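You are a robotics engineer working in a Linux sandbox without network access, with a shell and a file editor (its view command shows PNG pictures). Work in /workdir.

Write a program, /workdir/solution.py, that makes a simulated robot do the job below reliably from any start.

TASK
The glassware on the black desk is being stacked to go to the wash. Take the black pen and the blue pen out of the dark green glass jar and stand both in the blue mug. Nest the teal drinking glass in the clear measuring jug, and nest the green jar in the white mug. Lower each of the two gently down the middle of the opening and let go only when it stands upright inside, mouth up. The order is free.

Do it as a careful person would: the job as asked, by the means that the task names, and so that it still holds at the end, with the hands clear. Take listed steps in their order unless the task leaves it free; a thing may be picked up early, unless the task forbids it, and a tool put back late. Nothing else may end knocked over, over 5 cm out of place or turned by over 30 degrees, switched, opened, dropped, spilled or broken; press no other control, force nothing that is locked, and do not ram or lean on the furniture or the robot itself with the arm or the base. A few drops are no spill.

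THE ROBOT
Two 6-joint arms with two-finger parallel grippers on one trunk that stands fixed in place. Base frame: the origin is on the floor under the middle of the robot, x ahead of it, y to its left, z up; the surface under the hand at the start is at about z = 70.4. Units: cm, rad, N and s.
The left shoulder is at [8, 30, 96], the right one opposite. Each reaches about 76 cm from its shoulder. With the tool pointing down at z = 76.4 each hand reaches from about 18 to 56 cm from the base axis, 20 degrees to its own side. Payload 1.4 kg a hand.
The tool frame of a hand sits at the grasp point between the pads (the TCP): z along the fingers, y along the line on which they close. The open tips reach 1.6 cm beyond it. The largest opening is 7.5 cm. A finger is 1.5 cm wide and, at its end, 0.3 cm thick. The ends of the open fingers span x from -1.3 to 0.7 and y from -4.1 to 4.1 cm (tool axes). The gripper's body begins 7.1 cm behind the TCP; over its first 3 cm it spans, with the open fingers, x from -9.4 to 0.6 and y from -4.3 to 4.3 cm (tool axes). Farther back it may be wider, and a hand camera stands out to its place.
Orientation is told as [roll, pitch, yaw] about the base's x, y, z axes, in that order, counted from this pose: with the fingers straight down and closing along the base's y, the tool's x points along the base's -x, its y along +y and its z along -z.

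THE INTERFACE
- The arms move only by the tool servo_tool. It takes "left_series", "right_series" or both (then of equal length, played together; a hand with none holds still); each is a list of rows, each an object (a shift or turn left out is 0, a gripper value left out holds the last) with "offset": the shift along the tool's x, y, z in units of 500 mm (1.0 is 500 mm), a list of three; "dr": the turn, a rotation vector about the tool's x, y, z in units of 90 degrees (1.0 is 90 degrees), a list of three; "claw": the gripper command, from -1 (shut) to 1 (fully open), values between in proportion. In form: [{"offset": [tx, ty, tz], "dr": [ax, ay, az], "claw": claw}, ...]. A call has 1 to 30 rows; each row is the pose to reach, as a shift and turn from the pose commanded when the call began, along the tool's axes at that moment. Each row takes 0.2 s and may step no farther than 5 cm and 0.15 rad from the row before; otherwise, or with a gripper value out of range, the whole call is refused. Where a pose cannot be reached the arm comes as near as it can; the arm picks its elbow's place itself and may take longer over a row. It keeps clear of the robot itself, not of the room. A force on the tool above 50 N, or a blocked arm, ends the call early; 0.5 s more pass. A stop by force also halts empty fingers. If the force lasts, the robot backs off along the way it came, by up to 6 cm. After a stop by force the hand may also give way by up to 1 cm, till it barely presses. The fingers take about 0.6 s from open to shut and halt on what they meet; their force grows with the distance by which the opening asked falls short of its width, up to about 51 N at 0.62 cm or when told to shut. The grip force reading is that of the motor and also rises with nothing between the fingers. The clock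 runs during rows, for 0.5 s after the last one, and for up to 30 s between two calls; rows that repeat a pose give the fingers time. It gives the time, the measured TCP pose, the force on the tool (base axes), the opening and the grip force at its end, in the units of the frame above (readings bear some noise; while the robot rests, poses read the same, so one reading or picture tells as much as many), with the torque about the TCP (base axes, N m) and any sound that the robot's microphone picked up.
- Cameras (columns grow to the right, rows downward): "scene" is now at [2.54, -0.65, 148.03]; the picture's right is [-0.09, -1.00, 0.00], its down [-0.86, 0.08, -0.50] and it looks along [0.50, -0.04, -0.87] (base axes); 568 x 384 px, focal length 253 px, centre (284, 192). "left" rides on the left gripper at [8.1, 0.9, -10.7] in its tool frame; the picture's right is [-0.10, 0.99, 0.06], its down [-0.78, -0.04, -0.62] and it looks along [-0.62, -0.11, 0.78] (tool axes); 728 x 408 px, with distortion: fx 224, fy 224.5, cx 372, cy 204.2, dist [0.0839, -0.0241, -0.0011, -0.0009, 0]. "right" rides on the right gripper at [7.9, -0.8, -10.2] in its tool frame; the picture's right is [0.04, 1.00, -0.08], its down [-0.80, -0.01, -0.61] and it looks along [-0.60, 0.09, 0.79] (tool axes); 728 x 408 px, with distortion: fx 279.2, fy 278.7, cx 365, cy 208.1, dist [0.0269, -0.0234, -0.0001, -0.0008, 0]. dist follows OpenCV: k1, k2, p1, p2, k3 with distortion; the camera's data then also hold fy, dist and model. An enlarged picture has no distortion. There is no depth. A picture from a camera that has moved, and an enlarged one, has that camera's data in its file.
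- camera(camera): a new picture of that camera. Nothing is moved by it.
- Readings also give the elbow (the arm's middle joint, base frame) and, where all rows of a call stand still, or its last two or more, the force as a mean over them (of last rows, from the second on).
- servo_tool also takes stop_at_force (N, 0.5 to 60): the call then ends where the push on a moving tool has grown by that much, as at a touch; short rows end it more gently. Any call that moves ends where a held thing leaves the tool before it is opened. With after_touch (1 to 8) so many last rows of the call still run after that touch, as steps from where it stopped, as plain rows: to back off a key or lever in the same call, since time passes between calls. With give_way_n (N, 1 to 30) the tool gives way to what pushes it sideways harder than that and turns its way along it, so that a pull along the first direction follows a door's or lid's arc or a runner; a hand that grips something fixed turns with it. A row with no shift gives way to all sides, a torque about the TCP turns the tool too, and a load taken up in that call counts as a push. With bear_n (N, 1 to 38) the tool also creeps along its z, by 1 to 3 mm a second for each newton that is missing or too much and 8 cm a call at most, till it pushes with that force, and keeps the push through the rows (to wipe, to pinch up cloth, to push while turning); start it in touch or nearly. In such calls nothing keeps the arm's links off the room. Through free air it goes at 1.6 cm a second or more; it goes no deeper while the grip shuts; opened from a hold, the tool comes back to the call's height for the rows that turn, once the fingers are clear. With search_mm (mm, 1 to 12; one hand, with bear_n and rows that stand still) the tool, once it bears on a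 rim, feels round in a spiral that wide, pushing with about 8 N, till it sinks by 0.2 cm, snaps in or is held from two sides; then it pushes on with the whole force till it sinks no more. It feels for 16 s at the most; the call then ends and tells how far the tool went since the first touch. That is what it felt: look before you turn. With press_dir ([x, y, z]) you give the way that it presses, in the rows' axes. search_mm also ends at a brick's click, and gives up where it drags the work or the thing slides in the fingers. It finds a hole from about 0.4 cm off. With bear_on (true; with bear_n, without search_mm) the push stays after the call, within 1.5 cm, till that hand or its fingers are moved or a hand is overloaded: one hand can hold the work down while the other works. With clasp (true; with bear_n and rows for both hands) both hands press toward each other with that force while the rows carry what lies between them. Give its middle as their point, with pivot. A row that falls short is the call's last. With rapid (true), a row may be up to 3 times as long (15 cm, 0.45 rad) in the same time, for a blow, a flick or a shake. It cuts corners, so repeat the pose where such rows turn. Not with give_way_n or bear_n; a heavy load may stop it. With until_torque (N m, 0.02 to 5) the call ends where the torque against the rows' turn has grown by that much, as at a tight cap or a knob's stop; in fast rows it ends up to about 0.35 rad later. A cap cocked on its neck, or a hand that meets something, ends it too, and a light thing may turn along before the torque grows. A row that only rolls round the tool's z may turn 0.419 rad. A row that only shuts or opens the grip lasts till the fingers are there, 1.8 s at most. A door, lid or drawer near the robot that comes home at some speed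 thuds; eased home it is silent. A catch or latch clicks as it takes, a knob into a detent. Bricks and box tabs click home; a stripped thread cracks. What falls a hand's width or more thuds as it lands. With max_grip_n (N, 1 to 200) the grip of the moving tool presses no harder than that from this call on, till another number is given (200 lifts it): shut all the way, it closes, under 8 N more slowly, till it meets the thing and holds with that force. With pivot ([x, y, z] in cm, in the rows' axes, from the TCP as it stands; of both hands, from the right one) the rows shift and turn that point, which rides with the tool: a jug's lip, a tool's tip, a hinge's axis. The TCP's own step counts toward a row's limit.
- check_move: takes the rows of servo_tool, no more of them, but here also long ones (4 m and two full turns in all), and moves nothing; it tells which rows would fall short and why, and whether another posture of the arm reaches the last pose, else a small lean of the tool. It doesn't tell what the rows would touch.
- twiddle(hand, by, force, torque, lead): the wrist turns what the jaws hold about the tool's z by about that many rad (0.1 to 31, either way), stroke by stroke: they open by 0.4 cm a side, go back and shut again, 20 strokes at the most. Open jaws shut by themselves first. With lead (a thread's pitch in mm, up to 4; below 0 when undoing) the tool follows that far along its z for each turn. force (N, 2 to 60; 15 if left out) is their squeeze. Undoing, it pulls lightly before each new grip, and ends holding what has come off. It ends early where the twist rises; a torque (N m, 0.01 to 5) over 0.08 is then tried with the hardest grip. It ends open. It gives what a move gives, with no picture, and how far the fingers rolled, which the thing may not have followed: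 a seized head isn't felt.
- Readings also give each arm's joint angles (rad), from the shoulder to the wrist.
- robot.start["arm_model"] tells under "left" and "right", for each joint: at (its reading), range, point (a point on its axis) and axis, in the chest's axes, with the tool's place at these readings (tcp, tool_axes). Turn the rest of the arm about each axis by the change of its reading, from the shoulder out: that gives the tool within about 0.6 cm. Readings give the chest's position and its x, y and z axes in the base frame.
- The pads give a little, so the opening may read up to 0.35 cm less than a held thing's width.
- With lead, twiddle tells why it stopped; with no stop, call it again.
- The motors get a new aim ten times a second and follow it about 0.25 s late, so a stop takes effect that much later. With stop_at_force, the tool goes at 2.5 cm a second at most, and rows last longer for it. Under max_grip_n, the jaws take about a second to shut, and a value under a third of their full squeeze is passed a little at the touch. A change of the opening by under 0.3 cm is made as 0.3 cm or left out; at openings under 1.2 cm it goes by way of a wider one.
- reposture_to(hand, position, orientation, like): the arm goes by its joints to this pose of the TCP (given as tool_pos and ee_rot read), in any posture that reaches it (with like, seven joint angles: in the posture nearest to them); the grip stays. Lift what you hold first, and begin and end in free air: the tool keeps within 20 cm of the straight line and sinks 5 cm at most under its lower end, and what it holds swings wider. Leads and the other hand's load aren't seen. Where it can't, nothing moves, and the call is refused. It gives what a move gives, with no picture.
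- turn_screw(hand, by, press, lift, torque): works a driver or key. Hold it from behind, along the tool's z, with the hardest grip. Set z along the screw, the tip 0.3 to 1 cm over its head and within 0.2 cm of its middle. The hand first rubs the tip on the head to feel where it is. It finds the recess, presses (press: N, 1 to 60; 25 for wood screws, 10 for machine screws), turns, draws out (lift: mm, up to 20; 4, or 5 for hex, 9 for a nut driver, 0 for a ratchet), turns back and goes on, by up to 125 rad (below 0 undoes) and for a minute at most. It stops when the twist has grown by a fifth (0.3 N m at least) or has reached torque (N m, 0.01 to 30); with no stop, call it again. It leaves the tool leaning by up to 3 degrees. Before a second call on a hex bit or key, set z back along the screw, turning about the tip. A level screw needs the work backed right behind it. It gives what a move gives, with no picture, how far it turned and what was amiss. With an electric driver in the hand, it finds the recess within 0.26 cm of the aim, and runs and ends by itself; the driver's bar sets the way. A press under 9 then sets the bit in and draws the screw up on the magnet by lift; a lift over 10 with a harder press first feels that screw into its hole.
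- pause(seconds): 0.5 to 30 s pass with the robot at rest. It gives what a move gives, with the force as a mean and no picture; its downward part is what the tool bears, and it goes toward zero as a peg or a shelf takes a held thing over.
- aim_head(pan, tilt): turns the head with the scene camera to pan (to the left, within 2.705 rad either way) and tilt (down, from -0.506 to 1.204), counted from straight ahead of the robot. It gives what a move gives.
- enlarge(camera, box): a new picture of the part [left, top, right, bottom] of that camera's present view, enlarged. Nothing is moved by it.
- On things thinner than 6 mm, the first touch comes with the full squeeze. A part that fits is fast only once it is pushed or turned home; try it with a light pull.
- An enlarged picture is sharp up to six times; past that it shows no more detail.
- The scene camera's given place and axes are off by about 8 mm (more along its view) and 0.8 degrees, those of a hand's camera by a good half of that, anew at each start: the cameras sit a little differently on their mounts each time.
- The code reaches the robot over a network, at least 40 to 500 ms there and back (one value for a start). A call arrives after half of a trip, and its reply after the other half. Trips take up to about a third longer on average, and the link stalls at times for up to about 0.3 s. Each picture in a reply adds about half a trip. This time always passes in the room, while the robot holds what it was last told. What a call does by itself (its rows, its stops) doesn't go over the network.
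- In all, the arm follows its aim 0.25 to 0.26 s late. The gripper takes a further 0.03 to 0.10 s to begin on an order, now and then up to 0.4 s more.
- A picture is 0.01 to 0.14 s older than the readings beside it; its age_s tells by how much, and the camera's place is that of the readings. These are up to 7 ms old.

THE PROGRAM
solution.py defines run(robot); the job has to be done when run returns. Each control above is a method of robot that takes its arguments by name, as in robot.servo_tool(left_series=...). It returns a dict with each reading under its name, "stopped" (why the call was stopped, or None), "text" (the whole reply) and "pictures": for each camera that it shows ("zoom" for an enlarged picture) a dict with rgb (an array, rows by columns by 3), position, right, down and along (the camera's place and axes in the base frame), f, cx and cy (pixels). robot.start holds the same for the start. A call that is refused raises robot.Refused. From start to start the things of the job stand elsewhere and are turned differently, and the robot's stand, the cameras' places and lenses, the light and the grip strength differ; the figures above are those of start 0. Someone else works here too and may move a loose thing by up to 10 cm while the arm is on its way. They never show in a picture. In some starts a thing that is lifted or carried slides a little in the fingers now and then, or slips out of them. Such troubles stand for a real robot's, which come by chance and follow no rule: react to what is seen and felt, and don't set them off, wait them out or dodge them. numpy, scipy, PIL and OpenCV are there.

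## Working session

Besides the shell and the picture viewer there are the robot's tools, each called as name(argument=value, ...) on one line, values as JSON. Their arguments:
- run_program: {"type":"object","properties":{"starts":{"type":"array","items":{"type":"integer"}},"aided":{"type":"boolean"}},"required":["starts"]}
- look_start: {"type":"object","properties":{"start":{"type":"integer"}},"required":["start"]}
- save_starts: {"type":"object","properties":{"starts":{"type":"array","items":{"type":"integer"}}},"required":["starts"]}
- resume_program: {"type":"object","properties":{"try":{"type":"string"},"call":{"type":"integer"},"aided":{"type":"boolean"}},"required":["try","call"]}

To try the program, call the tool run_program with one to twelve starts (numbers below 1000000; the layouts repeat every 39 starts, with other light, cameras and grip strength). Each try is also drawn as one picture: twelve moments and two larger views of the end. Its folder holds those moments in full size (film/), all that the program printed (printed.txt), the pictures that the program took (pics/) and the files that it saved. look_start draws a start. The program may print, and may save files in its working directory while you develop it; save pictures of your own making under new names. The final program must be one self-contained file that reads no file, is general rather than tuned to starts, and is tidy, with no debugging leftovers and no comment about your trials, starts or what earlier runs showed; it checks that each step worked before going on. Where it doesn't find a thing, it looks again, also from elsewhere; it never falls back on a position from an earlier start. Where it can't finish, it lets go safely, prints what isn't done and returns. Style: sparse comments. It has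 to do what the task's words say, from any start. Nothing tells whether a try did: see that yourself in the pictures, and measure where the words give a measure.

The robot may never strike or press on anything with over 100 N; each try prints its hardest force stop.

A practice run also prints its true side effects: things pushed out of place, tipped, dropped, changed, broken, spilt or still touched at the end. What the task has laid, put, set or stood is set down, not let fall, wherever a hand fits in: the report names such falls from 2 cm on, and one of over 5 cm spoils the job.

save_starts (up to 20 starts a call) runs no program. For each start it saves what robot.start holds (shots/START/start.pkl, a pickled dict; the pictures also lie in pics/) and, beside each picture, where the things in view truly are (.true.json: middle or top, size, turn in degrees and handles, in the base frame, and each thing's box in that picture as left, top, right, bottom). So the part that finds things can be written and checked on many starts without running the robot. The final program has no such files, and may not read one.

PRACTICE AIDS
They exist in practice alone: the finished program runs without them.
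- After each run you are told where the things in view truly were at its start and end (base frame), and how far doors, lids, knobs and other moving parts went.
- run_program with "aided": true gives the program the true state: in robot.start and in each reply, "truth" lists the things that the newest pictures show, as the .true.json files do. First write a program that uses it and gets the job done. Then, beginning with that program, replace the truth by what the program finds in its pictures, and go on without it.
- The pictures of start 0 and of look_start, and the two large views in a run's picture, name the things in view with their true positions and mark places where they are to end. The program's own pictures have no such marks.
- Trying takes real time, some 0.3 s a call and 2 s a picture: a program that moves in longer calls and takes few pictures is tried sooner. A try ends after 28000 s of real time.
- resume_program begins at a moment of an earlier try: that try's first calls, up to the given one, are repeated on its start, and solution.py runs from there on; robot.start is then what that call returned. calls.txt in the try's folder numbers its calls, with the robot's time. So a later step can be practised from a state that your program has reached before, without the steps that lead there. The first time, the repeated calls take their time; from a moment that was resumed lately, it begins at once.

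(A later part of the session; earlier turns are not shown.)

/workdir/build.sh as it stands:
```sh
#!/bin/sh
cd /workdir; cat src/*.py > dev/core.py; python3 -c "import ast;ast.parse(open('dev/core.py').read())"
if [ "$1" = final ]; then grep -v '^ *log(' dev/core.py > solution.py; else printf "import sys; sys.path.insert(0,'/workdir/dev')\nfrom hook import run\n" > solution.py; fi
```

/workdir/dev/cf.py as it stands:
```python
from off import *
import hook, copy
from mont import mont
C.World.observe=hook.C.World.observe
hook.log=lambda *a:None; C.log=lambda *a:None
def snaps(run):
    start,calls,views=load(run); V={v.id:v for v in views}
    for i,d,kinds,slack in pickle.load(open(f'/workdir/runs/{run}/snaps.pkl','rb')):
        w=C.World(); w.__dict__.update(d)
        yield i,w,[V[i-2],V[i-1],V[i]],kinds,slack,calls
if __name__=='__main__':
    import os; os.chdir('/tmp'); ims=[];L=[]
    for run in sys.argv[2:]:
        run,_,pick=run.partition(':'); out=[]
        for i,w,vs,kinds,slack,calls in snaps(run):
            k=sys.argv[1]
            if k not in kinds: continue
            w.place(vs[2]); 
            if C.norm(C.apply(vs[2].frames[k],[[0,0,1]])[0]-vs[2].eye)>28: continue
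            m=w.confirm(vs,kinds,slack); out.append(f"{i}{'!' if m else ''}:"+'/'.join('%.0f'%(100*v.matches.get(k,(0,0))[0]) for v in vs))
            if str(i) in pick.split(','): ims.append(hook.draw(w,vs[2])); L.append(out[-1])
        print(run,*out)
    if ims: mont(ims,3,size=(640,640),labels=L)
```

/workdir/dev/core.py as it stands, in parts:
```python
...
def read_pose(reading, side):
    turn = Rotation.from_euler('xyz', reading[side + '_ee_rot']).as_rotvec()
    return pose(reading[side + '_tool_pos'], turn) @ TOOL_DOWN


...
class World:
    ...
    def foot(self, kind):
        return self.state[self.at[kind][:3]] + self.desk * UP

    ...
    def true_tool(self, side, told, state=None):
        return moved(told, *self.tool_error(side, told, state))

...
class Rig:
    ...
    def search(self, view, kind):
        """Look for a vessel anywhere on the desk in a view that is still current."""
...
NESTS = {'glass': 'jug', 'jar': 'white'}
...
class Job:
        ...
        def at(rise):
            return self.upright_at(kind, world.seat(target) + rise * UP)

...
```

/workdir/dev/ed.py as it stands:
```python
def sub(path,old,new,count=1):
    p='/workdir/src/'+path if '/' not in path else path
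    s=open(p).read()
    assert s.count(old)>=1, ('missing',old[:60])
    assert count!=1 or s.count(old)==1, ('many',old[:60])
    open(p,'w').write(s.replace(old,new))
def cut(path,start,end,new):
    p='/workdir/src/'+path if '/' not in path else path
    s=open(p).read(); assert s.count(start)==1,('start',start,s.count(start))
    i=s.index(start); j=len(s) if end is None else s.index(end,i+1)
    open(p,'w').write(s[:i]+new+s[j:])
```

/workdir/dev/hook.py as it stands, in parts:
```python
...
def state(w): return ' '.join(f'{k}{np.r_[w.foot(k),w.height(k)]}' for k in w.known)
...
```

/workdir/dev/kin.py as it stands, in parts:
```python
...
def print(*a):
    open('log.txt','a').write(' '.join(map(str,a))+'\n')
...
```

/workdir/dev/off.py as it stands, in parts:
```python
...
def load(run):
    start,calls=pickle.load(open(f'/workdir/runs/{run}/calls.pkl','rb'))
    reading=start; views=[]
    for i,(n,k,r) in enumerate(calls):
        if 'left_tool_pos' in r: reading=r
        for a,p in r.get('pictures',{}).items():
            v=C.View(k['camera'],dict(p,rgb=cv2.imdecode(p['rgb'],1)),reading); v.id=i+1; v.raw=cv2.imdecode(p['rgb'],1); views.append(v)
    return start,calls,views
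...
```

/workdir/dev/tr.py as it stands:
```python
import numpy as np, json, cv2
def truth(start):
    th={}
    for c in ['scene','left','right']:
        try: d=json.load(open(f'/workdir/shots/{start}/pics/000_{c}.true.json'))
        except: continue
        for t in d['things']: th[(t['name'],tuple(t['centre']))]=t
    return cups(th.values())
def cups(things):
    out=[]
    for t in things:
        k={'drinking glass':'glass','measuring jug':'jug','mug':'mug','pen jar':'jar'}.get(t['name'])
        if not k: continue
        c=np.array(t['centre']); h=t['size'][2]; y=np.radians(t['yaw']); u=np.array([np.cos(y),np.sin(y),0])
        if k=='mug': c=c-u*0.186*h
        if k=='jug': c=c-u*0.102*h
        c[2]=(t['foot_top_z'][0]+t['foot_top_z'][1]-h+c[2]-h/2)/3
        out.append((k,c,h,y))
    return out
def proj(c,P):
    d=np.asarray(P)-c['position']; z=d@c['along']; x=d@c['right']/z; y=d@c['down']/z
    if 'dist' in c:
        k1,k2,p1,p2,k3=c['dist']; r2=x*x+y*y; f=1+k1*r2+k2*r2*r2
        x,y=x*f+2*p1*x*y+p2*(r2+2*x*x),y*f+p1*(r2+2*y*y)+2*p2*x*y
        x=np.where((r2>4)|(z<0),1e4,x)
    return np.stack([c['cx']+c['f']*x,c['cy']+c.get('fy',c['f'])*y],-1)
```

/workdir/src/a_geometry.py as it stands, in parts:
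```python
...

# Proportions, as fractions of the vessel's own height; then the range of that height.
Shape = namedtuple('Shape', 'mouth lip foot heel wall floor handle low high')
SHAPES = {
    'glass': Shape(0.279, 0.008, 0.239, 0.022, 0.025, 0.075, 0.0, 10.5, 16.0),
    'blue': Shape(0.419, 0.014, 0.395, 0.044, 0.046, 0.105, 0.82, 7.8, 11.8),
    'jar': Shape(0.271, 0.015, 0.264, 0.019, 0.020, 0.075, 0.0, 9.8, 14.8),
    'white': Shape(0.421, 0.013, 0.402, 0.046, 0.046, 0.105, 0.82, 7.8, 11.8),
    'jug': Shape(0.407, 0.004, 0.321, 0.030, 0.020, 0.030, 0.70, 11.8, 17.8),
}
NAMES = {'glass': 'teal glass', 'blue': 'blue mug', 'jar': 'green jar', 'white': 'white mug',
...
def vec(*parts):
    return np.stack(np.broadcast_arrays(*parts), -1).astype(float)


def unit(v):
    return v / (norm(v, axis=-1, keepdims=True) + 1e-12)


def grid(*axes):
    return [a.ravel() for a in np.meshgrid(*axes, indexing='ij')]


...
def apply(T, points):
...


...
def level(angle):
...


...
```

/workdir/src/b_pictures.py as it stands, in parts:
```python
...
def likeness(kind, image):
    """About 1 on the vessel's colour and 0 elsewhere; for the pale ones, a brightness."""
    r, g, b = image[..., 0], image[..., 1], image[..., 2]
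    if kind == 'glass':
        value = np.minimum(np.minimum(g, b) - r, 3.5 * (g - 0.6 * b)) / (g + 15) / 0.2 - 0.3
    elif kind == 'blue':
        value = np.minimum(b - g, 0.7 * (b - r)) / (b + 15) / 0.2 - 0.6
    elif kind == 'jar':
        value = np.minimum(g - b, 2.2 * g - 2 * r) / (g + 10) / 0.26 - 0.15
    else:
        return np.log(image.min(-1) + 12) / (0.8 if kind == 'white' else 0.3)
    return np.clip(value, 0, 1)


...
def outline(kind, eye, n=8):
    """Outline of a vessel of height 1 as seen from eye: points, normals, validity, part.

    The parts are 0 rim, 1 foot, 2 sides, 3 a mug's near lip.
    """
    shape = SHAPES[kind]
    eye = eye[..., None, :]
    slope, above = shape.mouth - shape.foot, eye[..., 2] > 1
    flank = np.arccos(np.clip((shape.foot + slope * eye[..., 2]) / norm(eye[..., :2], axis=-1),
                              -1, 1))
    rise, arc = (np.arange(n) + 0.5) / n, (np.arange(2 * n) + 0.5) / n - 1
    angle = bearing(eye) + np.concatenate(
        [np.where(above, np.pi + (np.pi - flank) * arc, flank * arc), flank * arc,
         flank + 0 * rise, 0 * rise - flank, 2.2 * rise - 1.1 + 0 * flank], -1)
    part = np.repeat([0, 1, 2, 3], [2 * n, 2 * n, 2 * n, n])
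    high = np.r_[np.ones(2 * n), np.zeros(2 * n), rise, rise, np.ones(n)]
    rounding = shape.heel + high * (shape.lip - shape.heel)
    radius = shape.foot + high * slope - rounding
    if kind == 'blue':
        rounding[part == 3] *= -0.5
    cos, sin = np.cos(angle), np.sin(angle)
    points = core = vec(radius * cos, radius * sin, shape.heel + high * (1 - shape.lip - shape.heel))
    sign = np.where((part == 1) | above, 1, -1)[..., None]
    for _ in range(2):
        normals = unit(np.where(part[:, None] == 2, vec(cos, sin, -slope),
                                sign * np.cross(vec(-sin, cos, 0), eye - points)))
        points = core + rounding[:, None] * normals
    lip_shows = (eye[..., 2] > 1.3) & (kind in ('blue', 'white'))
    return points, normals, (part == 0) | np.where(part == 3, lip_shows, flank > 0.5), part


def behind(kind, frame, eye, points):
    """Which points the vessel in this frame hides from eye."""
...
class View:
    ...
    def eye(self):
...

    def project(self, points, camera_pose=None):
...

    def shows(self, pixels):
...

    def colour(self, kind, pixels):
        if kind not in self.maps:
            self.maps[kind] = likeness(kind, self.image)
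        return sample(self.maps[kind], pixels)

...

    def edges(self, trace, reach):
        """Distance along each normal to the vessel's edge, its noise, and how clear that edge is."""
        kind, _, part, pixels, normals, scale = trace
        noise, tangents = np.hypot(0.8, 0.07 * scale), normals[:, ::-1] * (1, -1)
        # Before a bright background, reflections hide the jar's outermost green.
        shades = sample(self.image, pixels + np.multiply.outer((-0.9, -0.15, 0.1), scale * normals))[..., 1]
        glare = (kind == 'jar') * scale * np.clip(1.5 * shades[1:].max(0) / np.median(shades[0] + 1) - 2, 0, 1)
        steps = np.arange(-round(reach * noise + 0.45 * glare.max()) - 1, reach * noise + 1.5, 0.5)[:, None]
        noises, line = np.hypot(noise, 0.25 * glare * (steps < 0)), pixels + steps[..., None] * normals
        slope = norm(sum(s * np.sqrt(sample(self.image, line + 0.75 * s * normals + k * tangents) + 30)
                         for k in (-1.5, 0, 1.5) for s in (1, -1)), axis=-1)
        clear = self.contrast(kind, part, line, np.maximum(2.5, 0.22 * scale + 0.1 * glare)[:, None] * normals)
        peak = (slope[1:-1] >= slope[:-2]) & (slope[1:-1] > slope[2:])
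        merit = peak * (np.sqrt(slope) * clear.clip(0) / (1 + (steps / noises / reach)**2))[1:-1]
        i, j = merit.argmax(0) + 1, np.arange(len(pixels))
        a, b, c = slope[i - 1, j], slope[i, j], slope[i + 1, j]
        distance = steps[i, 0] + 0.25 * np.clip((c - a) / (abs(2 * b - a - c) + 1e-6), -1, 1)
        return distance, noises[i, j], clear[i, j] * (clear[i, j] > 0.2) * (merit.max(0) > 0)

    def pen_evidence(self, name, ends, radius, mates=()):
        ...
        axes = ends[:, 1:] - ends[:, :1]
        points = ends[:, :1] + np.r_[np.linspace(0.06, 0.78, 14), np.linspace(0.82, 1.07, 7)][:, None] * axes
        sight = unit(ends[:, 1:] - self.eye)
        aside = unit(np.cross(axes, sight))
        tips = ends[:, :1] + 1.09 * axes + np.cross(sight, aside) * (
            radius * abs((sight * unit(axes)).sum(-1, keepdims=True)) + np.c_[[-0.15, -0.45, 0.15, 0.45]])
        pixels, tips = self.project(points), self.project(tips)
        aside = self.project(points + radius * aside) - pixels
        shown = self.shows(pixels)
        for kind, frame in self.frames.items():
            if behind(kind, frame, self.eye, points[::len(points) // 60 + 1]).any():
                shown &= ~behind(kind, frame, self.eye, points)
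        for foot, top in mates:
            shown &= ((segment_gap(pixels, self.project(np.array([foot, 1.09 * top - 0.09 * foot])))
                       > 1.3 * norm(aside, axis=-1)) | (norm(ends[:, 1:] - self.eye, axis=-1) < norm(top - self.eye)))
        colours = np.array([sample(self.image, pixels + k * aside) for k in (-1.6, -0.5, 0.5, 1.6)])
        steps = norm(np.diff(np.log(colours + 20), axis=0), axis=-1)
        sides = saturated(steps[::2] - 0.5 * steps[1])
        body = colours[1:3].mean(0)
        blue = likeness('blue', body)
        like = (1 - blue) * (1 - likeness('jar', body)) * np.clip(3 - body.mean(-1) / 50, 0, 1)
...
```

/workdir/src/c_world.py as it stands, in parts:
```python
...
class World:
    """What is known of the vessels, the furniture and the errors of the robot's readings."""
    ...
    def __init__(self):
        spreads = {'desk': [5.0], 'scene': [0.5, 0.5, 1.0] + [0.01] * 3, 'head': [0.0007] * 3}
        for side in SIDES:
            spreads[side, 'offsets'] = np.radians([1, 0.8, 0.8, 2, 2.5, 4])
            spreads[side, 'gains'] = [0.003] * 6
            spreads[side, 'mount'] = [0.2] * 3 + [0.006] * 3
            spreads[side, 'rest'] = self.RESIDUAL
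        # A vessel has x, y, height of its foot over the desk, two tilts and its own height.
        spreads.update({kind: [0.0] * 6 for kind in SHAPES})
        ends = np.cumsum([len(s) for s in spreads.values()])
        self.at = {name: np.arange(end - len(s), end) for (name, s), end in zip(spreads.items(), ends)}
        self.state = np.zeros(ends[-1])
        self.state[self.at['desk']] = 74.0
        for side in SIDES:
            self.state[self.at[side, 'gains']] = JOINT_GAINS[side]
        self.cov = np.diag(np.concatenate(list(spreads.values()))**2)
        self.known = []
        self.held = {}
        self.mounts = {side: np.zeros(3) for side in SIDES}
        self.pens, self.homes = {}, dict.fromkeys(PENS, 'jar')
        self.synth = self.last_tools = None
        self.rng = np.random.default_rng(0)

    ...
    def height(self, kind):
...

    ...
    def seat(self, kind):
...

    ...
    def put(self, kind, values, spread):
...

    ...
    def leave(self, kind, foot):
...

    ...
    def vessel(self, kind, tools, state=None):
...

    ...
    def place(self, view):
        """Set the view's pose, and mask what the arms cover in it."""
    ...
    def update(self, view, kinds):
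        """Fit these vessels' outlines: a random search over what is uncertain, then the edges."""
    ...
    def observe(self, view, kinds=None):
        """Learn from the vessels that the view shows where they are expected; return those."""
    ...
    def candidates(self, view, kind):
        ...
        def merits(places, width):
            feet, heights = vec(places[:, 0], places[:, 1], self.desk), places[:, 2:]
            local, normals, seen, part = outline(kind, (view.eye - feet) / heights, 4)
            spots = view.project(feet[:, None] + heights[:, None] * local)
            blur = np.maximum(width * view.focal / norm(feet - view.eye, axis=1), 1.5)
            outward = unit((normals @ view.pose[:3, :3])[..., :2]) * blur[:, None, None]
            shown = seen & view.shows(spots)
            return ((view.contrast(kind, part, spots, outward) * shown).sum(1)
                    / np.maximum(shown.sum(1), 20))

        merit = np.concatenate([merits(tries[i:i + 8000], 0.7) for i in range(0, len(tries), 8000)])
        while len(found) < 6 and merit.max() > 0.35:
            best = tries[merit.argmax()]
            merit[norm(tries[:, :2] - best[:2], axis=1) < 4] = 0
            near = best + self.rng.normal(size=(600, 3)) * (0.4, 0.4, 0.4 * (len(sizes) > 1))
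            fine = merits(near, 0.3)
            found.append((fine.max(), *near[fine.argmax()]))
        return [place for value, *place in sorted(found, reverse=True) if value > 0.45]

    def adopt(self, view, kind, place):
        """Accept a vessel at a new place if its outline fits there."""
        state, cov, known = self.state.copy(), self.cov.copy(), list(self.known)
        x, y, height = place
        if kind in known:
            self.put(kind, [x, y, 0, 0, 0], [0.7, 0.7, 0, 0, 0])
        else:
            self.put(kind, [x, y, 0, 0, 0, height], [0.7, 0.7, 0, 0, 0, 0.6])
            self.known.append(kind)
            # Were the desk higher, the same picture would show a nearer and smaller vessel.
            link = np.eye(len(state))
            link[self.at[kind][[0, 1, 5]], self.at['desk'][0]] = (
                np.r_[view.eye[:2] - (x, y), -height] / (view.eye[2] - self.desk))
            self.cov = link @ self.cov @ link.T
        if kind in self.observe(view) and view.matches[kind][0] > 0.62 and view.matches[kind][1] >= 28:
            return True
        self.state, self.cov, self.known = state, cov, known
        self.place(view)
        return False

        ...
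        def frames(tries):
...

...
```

View /workdir/runs/016_start30/film.png

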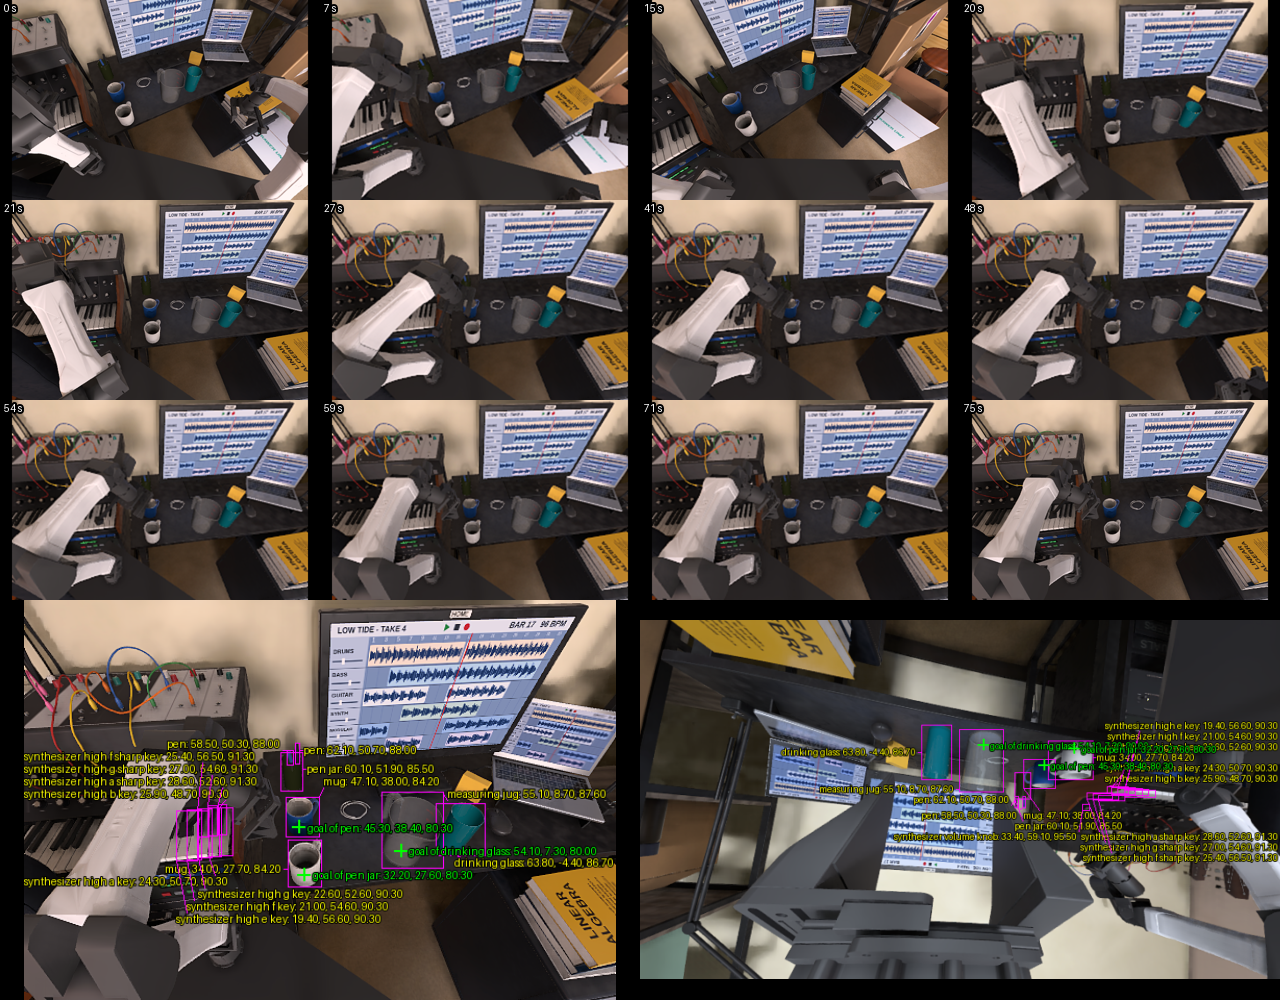

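```bash
cd /workdir/dev && cp -r ../src ../src_016 && python3 - <<'E'
from ed import *
# ---- shapes, size prior
sub('a_geometry.py',"""# Proportions, as fractions of the vessel's own height; then the range of that height.
Shape = namedtuple('Shape', 'mouth lip foot heel wall floor handle low high')
SHAPES = {
    'glass': Shape(0.279, 0.008, 0.239, 0.022, 0.025, 0.075, 0.0, 10.5, 16.0),
    'blue': Shape(0.419, 0.014, 0.395, 0.044, 0.046, 0.105, 0.82, 7.8, 11.8),
    'jar': Shape(0.271, 0.015, 0.264, 0.019, 0.020, 0.075, 0.0, 9.8, 14.8),
    'white': Shape(0.421, 0.013, 0.402, 0.046, 0.046, 0.105, 0.82, 7.8, 11.8),
    'jug': Shape(0.407, 0.004, 0.321, 0.030, 0.020, 0.030, 0.70, 11.8, 17.8),
}""","""# Proportions, as fractions of the vessel's own height; then its usual height.
Shape = namedtuple('Shape', 'mouth lip foot heel wall floor handle height')
SHAPES = {
    'glass': Shape(0.279, 0.008, 0.239, 0.022, 0.025, 0.075, 0.0, 13.1),
    'blue': Shape(0.419, 0.014, 0.395, 0.044, 0.046, 0.105, 0.82, 9.5),
    'white': Shape(0.421, 0.013, 0.402, 0.046, 0.046, 0.105, 0.82, 9.5),
    'jar': Shape(0.271, 0.015, 0.264, 0.019, 0.020, 0.075, 0.0, 12.0),
    'jug': Shape(0.407, 0.004, 0.321, 0.030, 0.020, 0.030, 0.70, 14.6),
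}""")
sub('c_world.py',"""        spreads = {'desk': [5.0], 'scene'""","""        spreads = {'desk': [1.5], 'scene'""")
sub('c_world.py',"""        spreads.update({kind: [0.0] * 6 for kind in SHAPES})""","""        spreads.update({kind: [0.0] * 5 + [0.02 * shape.height] for kind, shape in SHAPES.items()})""")
sub('c_world.py',"""        self.cov = np.diag(np.concatenate(list(spreads.values()))**2)
""","""        for kind, shape in SHAPES.items():
            self.state[self.at[kind][5]] = shape.height
        self.cov = np.diag(np.concatenate(list(spreads.values()))**2)
        # The workplace varies in size as a whole, and so does each set of vessels.
        for group in (['desk', *SHAPES], ['glass', 'jug'], ['blue', 'white', 'jar']):
            index = [self.at[name][-1] for name in group]
            self.cov[np.ix_(index, index)] += 0.06**2 * np.outer(self.state[index], self.state[index])
""")
sub('c_world.py',"""        shape = SHAPES[kind]
        sizes = [self.height(kind)] if kind in self.known else np.geomspace(shape.low, shape.high, 5)
""","""        shape, doubt = SHAPES[kind], np.sqrt(self.cov.diagonal()[self.at[kind][5]])
        sizes = self.height(kind) + doubt * np.array([-1.8, -0.9, 0, 0.9, 1.8] if doubt > 0.2 else [0])
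""")
sub('c_world.py',"""            spots = view.project(feet[:, None] + heights[:, None] * local)
""","""            points = feet[:, None] + heights[:, None] * local
            spots = view.project(points)
""")
sub('c_world.py',"""            shown = seen & view.shows(spots)
""","""            shown = seen & view.shows(spots) & view.unhidden(points, kind)
""")
sub('c_world.py',"(0.4, 0.4, 0.4 * (len(sizes) > 1))","(0.4, 0.4, 0.4 * doubt)")
cut('c_world.py',"""        if kind in known:
            self.put(kind""","""        if kind in self.observe(view) and""","""        self.put(kind, [x, y, 0, 0, 0], [0.7, 0.7, 0, 0, 0])
        if kind not in known:
            self.known.append(kind)
            # Were the desk higher, the same picture would show a nearer and smaller vessel.
            link, desk, drop = np.eye(len(state)), self.at['desk'][0], view.eye[2] - self.desk
            link[self.at[kind][:2], desk] = (view.eye[:2] - (x, y)) / drop
            self.cov = link @ self.cov @ link.T
            row = link[self.at[kind][5]] + link[desk] * height / drop
            gain = self.cov @ row / (row @ self.cov @ row + 0.6**2)
            self.state = self.state + gain * (height - self.height(kind))
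            self.cov = self.cov - np.outer(gain, row @ self.cov)
""")
# ---- views
sub('b_pictures.py',"""    def colour(self, kind, pixels):""","""    def unhidden(self, points, own=None):
        \"\"\"Which points no vessel hides, other than their own.\"\"\"
        shown = np.ones(points.shape[:-1], bool)
        for kind, frame in self.frames.items():
            if kind != own:
                way, size = apply(frame, [[0, 0, 0.5]])[0] - self.eye, 0.7 * norm(frame[:3, 2])
                near = unit(points - self.eye) @ way > np.sqrt(max(way @ way - size**2, 0))
                shown[near] &= ~behind(kind, frame, self.eye, points[near])
        return shown

    def colour(self, kind, pixels):""")
sub('b_pictures.py',"""        shown = self.shows(pixels)
        for kind, frame in self.frames.items():
            if behind(kind, frame, self.eye, points[::len(points) // 60 + 1]).any():
                shown &= ~behind(kind, frame, self.eye, points)
""","""        shown = self.shows(pixels) & self.unhidden(points)
""")
sub('b_pictures.py',"3 a mug's near lip.","3 the blue mug's near lip.")
sub('b_pictures.py',"""    if kind == 'blue':
        rounding[part == 3] *= -0.5
""","""    rounding[part == 3] *= -0.5
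""")
sub('b_pictures.py',"(kind in ('blue', 'white'))","(kind == 'blue')")
sub('b_pictures.py',"""    def edges(self, trace, reach):""","""    def top_colours(self, kind):
        \"\"\"How much like the vessel the picture is at spots all over its top part.\"\"\"
        angles, radii, highs = grid(np.arange(12) * np.pi / 6, (0.4, 0.8), (0.8, 0.88, 0.96))
        points = apply(self.frames[kind], level(angles) * SHAPES[kind].mouth * radii[:, None] + vec(0, 0, highs))
        pixels = self.project(points)
        return self.colour(kind, pixels)[self.shows(pixels) & (self.unhidden(points, kind) | (kind == 'glass'))]

    def edges(self, trace, reach):""")
E
sh ../build.sh; cat > tc.py <<'E'
from cf import *
for run in sys.argv[1:]:
    start,calls,views=load(run); V={v.id:v for v in views}; out=[]
    for i,d,kinds,slack in pickle.load(open(f'/workdir/runs/{run}/snaps.pkl','rb')):
        if i-2 not in V or i-1 not in V: continue
        w=C.World(); w.__dict__.update(d); vs=[V[i-2],V[i-1],V[i]]
        for kind,t in C.NESTS.items():
            if t not in kinds: continue
            f=w.vessel(kind,vs[0].tools)[:3,3]-w.seat(t); inside=C.norm(f)<2
            if not inside:
                if C.norm(f[:2])<5: continue
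                w.leave(kind,w.seat(t))
            for v in vs: w.place(v)
            c=np.concatenate([v.top_colours(kind) for v in vs])
            out.append(f"{kind[0].upper() if inside else kind[0]}{100*c.mean():.0f}/{len(c)}")
    print(run,*out)
E
python3 tc.py 016_start16 016_start8 016_start21 016_start19 015_start25 015_start6
```

```text
016_start16 g10/216 g9/157 G87/160 G82/161 G89/207 G89/211 j1/216 j2/138 J75/91 J71/84 J74/92 J70/91 J57/216 J59/216 J58/216 J58/216 J59/216 J58/216 J59/216 J59/216
016_start8 g2/203 g0/168 G98/81 G97/80 G99/206 G99/210 j1/216 j1/144 J74/76 J70/74 J70/71 J70/68 J73/78 J70/77 J77/73 J75/70 J76/216 J77/216
016_start21 g0/216 g0/144 G99/190 G99/191 G99/216 G99/215 j4/216 j4/216 j6/144 J86/80 J89/83 J86/89 J88/87
016_start19 g0/216 g1/216 G99/149 G96/149 G98/216 G98/216 j4/216 j4/216 j1/144 J79/194 J79/195 J69/216 J71/216
015_start25 g0/216 g12/216 g14/207 G97/178 G92/179 G93/216 G93/216 j1/216 j1/144 J94/123 J93/122 J67/216 J71/216
015_start6 g8/216 g3/216 G99/160 G97/166 G98/213 G97/213 j1/216 j1/144 J83/195 J83/188 J83/213 J82/214
```

```bash
cd /workdir && grep -H 'held pen' runs/01[56]*/log.txt | sed 's/runs.//; s/.log.txt//; s/\(0\.[0-9][0-9]\)[0-9]*/\1/g' | cut -c1-150; grep -h -A14 'held pen' runs/016_start8/log.txt runs/016_start21/log.txt| grep -v -e nudge -e 'obs #' | cut -c1-130 | head -30
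```

```text
015_start2: . #222 held pen 0.64 [ 0.25  0.    0.23 -0.04  0.    0.41] 0.93
015_start2: . #266 held pen 0.58 [0.62 0.   0.58 0.07 0.   1.04] 0.93
015_start25: . #182 held pen 0.47 [ 0.46  0.   -0.6   0.11  0.   -0.03] 1.07
015_start25: . #226 held pen 0.51 [-0.43  0.    0.02 -0.23  0.   -0.27] 1.04
015_start6: . #193 held pen 0.67 [ 0.28  0.    1.01  0.38 -0.    0.73] 1.15
015_start6: . #235 held pen 0.49 [-0.59 -0.   -0.38 -0.66  0.    0.59] 1.15
016_start1: . #156 held pen 0.56 [-0.63 -0.02  1.57  0.37 -0.02  0.53] 1.09
016_start16: . #156 held pen 0.37 [ 0.07 -0.1   1.04  0.38 -0.1   0.7 ] 1.03
016_start16: . #206 held pen 0.74 [-0.66  0.03  1.36  0.07  0.03  0.17] 1.05
016_start19: . #149 held pen 0.37 [ 0.18 -0.01 -0.71 -0.16 -0.01  0.43] 0.96
016_start19: . #200 held pen 0.68 [-0.33 -0.01  0.66 -0.21 -0.01  0.4 ] 0.94
016_start21: . #160 held pen 0.60 [-0.37 -0.    0.07 -0.15 -0.   -0.21] 0.99
016_start21: . #211 held pen 0.79 [-0.39 -0.01  1.13 -0.01 -0.01  0.47] 1.02
016_start36: . #165 held pen 0.52 [-0.01  0.04 -0.03 -0.05  0.04  0.05] 1.1
016_start8: . #174 held pen 0.28 [ 0.48 -0.02  0.7   0.32 -0.02  1.02] 1.1
016_start8: . #224 held pen 0.62 [-0.07  0.04  0.67  0.14  0.04  0.09] 1.06
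 . #174 held pen 0.28419233289471263 [ 0.48 -0.02  0.7   0.32 -0.02  1.02] 1.1
  settled #175 left [0.13 0.   0.08] [ 0.  -0.2 -0.1] F [7.9, -2.8, 3.2]
 . #176 descend [ 0.01  0.01 -0.1 ] [-0.03 -0.11 -0.16] [-0.2, -0.7, 1.7]
 . #177 descend [-0.03  0.06  0.35] [-0.1  -0.03  0.6 ] [0.5, -0.1, 1.8]
 . #178 descend [ 0.02  0.01 -0.07] [-0.06  0.02  0.53] [4.2, -1.6, 2.2]
 . #179 descend [-0.01 -0.05  0.08] [-0.05 -0.02  0.68] [-0.2, -0.1, 2.0]
 . #180 descend [ 0.02  0.02 -0.09] [-0.04 -0.01  0.6 ] [-0.2, 0.0, 2.2]
 . #181 descend [-0.06 -0.04 -0.29] [-0.1  -0.05  0.35] [3.4, -1.1, 1.2]
--
 . #224 held pen 0.6249233724218924 [-0.07  0.04  0.67  0.14  0.04  0.09] 1.06
  settled #225 left [ 0.07 -0.09 -0.03] [0.3 0.  0.1] F [4.9, -2.6, 0.4]
 . #226 descend [ 0.04 -0.04 -0.16] [-0.06 -0.05  0.41] [-0.4, -0.5, 2.9]
 . #227 descend [ 0.01  0.04 -0.06] [-0.06 -0.01  0.48] [0.5, -0.7, 1.1]
 . #228 descend [ 0.1   0.02 -0.05] [0.04 0.02 0.47] [-0.6, -0.5, 1.9]
 . #229 descend [ 0.12  0.   -0.03] [0.15 0.04 0.5 ] [0.3, -1.3, 3.4]
 . #230 descend [-0.14  0.05 -0.12] [-0.03  0.05  0.37] [-0.9, 1.2, 2.5]
 . #231 descend [-0.05  0.06 -0.01] [-0.03  0.1   0.46] [-1.2, -0.6, 0.8]
--
 . #160 held pen 0.6066445601275909 [-0.37 -0.    0.07 -0.15 -0.   -0.21] 0.99
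  settled #161 right [ 0.06 -0.07  0.29] [-0.2 -0.4  0.1] F [-7.6, -0.4, -1.2]
 . #162 descend [-0.14  0.08 -0.43] [-0.07 -0.12 -0.94] [8.5, -0.4, 1.7]
 . #163 descend [-0.01 -0.   -0.12] [-0.01 -0.03 -0.91] [7.7, 0.1, 0.9]
 . #164 descend [-0.03  0.02 -0.03] [-0.02 -0.02 -0.63] [6.3, -0.5, 1.3]
 . #165 descend [ 0.16  0.04 -0.18] [0.16 0.02 0.74] [-0.6, -0.9, 1.8]
 . #166 descend [-0.02  0.02 -0.  ] [0.1  0.05 0.87] [0.8, -0.3, 2.0]
 . #167 descend [ 0.01  0.   -0.06] [0.15 0.07 0.89] [0.0, -0.5, 3.3]
--
 . #211 held pen 0.7922892330086554 [-0.39 -0.01  1.13 -0.01 -0.01  0.47] 1.02
  settled #212 right [ 0.04 -0.05  0.11] [ 0.1 -0.5  0.2] F [3.2, -0.5, -1.6]
 . #213 descend [-0.01  0.05 -0.27] [-0.07 -0.11  0.63] [0.3, -0.6, 1.4]
```

```bash
cd /workdir/dev && cat > hp.py <<'E'
import pickle,sys,glob,os,re,numpy as np
from tr import cups
np.set_printoptions(precision=2,suppress=True,linewidth=200,sign=' ',floatmode='fixed')
import core as C
for d in sorted(sum([glob.glob('/workdir/runs/'+a) for a in sys.argv[1:]],[])):
    L=open(d+'/log.txt').read().split('\n')
    if not any('held pen' in l for l in L): continue
    start,calls=pickle.load(open(d+'/calls.pkl','rb')); S=pickle.load(open(d+'/snaps.pkl','rb'))
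    for a,l in zip(L,L[1:]):
        m=re.match(r' \. #(\d+) held pen (\S+) \[(.*?)\]',l)
        if not m: continue
        i=int(m[1]); dev=np.array(m[3].split(),float).reshape(2,3); e=np.array(re.search(r'\[(.*?)\]',a)[1].split(),float).reshape(2,3)
        w=C.World(); w.__dict__.update([s for s in S if s[0]>i][0][1]); rd=[c[2] for c in calls[:i] if 'left_tool_pos' in c[2]][-1]
        side=min(C.SIDES,key=lambda s:C.norm(rd[s+'_tool_pos']-e[1])); T=w.true_tool(side,C.read_pose(rd,side)); e0=e-dev@T[:3,:3].T
        th=sum([calls[j][2].get('truth',[]) for j in range(i-3,i)],[])
        mug=min([c for c in cups(th) if c[0]=='mug'],key=lambda c:C.norm(c[1]-w.foot('blue'))); off=w.foot('blue')-mug[1]
        p=min([t for t in th if t['name']=='pen'],key=lambda t:C.norm(t['centre']-e.mean(0)))
        c=p['centre']+off; mid=lambda e:e[0]+.545*(e[1]-e[0]); lean=lambda e:np.degrees(np.arccos(C.unit(e[1]-e[0])[2]))
        print(os.path.basename(d),a.split()[2],m[2][:4],'prior',mid(e0)-c,'%.0f'%lean(e0),'fit',mid(e)-c,'%.0f'%lean(e),'true',p.get('tilt'),'footz %.2f %.2f'%(e0[0,2]-p['foot_top_z'][0]-off[2],e[0,2]-p['foot_top_z'][0]-off[2]))
print(p)
E
python3 hp.py '015*' '016*'
```

```text
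015_start2 blue 0.64 prior [-0.25 -0.13  0.82] 10 fit [-0.14 -0.12  0.50] 10 true 11 footz 0.26 -0.06
015_start2 black 0.58 prior [-0.33  0.08  0.74] 9 fit [ 0.04 -0.06 -0.06] 6 true 6 footz 0.14 -0.71
015_start25 black 0.47 prior [ 0.32 -0.37  0.58] 10 fit [-0.05 -0.25  0.54] 11 true 10 footz 0.18 0.16
015_start25 blue 0.51 prior [-0.46  0.13  0.37] 10 fit [-0.46  0.13  0.72] 12 true 11 footz -0.15 0.23
015_start6 black 0.67 prior [-0.30  0.25  1.03] 9 fit [ 0.26  0.03  0.34] 8 true 7 footz 0.51 -0.21
015_start6 blue 0.49 prior [-0.16  0.04  0.64] 8 fit [-0.10 -0.15  1.26] 8 true 9 footz 0.11 0.71
016_start1 black 0.56 prior [-0.75  0.13  0.76] 9 fit [ 0.13  0.02  0.30] 14 true 13 footz 0.11 -0.19
016_start16 black 0.37 prior [-0.46 -0.25  0.83] 11 fit [-0.15 -0.09  0.01] 9 true 9 footz 0.15 -0.70
016_start16 blue 0.74 prior [-0.32 -0.42  0.54] 9 fit [-0.04  0.28  0.55] 15 true 10 footz -0.08 0.10
016_start19 black 0.37 prior [ 0.54  0.16  0.85] 11 fit [ 0.48  0.21  0.89] 16 true 20 footz 0.06 0.26
016_start19 blue 0.68 prior [-0.52 -0.09  0.49] 10 fit [ 0.04  0.00  0.62] 11 true 10 footz -0.13 0.04
016_start21 black 0.60 prior [-0.08  0.24  0.43] 10 fit [ 0.01  0.26  0.67] 9 true 10 footz -0.07 0.17
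016_start21 blue 0.79 prior [-0.41  0.38  0.43] 9 fit [ 0.13 -0.19  0.36] 12 true 10 footz -0.07 -0.06
016_start36 blue 0.52 prior [-0.27  0.10  0.60] 10 fit [-0.23  0.13  0.62] 10 true 10 footz 0.11 0.13
016_start8 black 0.28 prior [-0.24  0.14  0.61] 11 fit [ 0.18  0.02 -0.24] 12 true 10 footz 0.08 -0.73
016_start8 blue 0.62 prior [-0.42 -0.13  0.52] 9 fit [-0.12 -0.02  0.34] 9 true 9 footz 0.05 -0.14
{'name': 'pen', 'centre': [53.5, 17.9, 97.5], 'size': [1.0, 1.0, 15.4], 'yaw': 144.0, 'tilt': 9, 'foot_top_z': [89.8, 105.2]}
```

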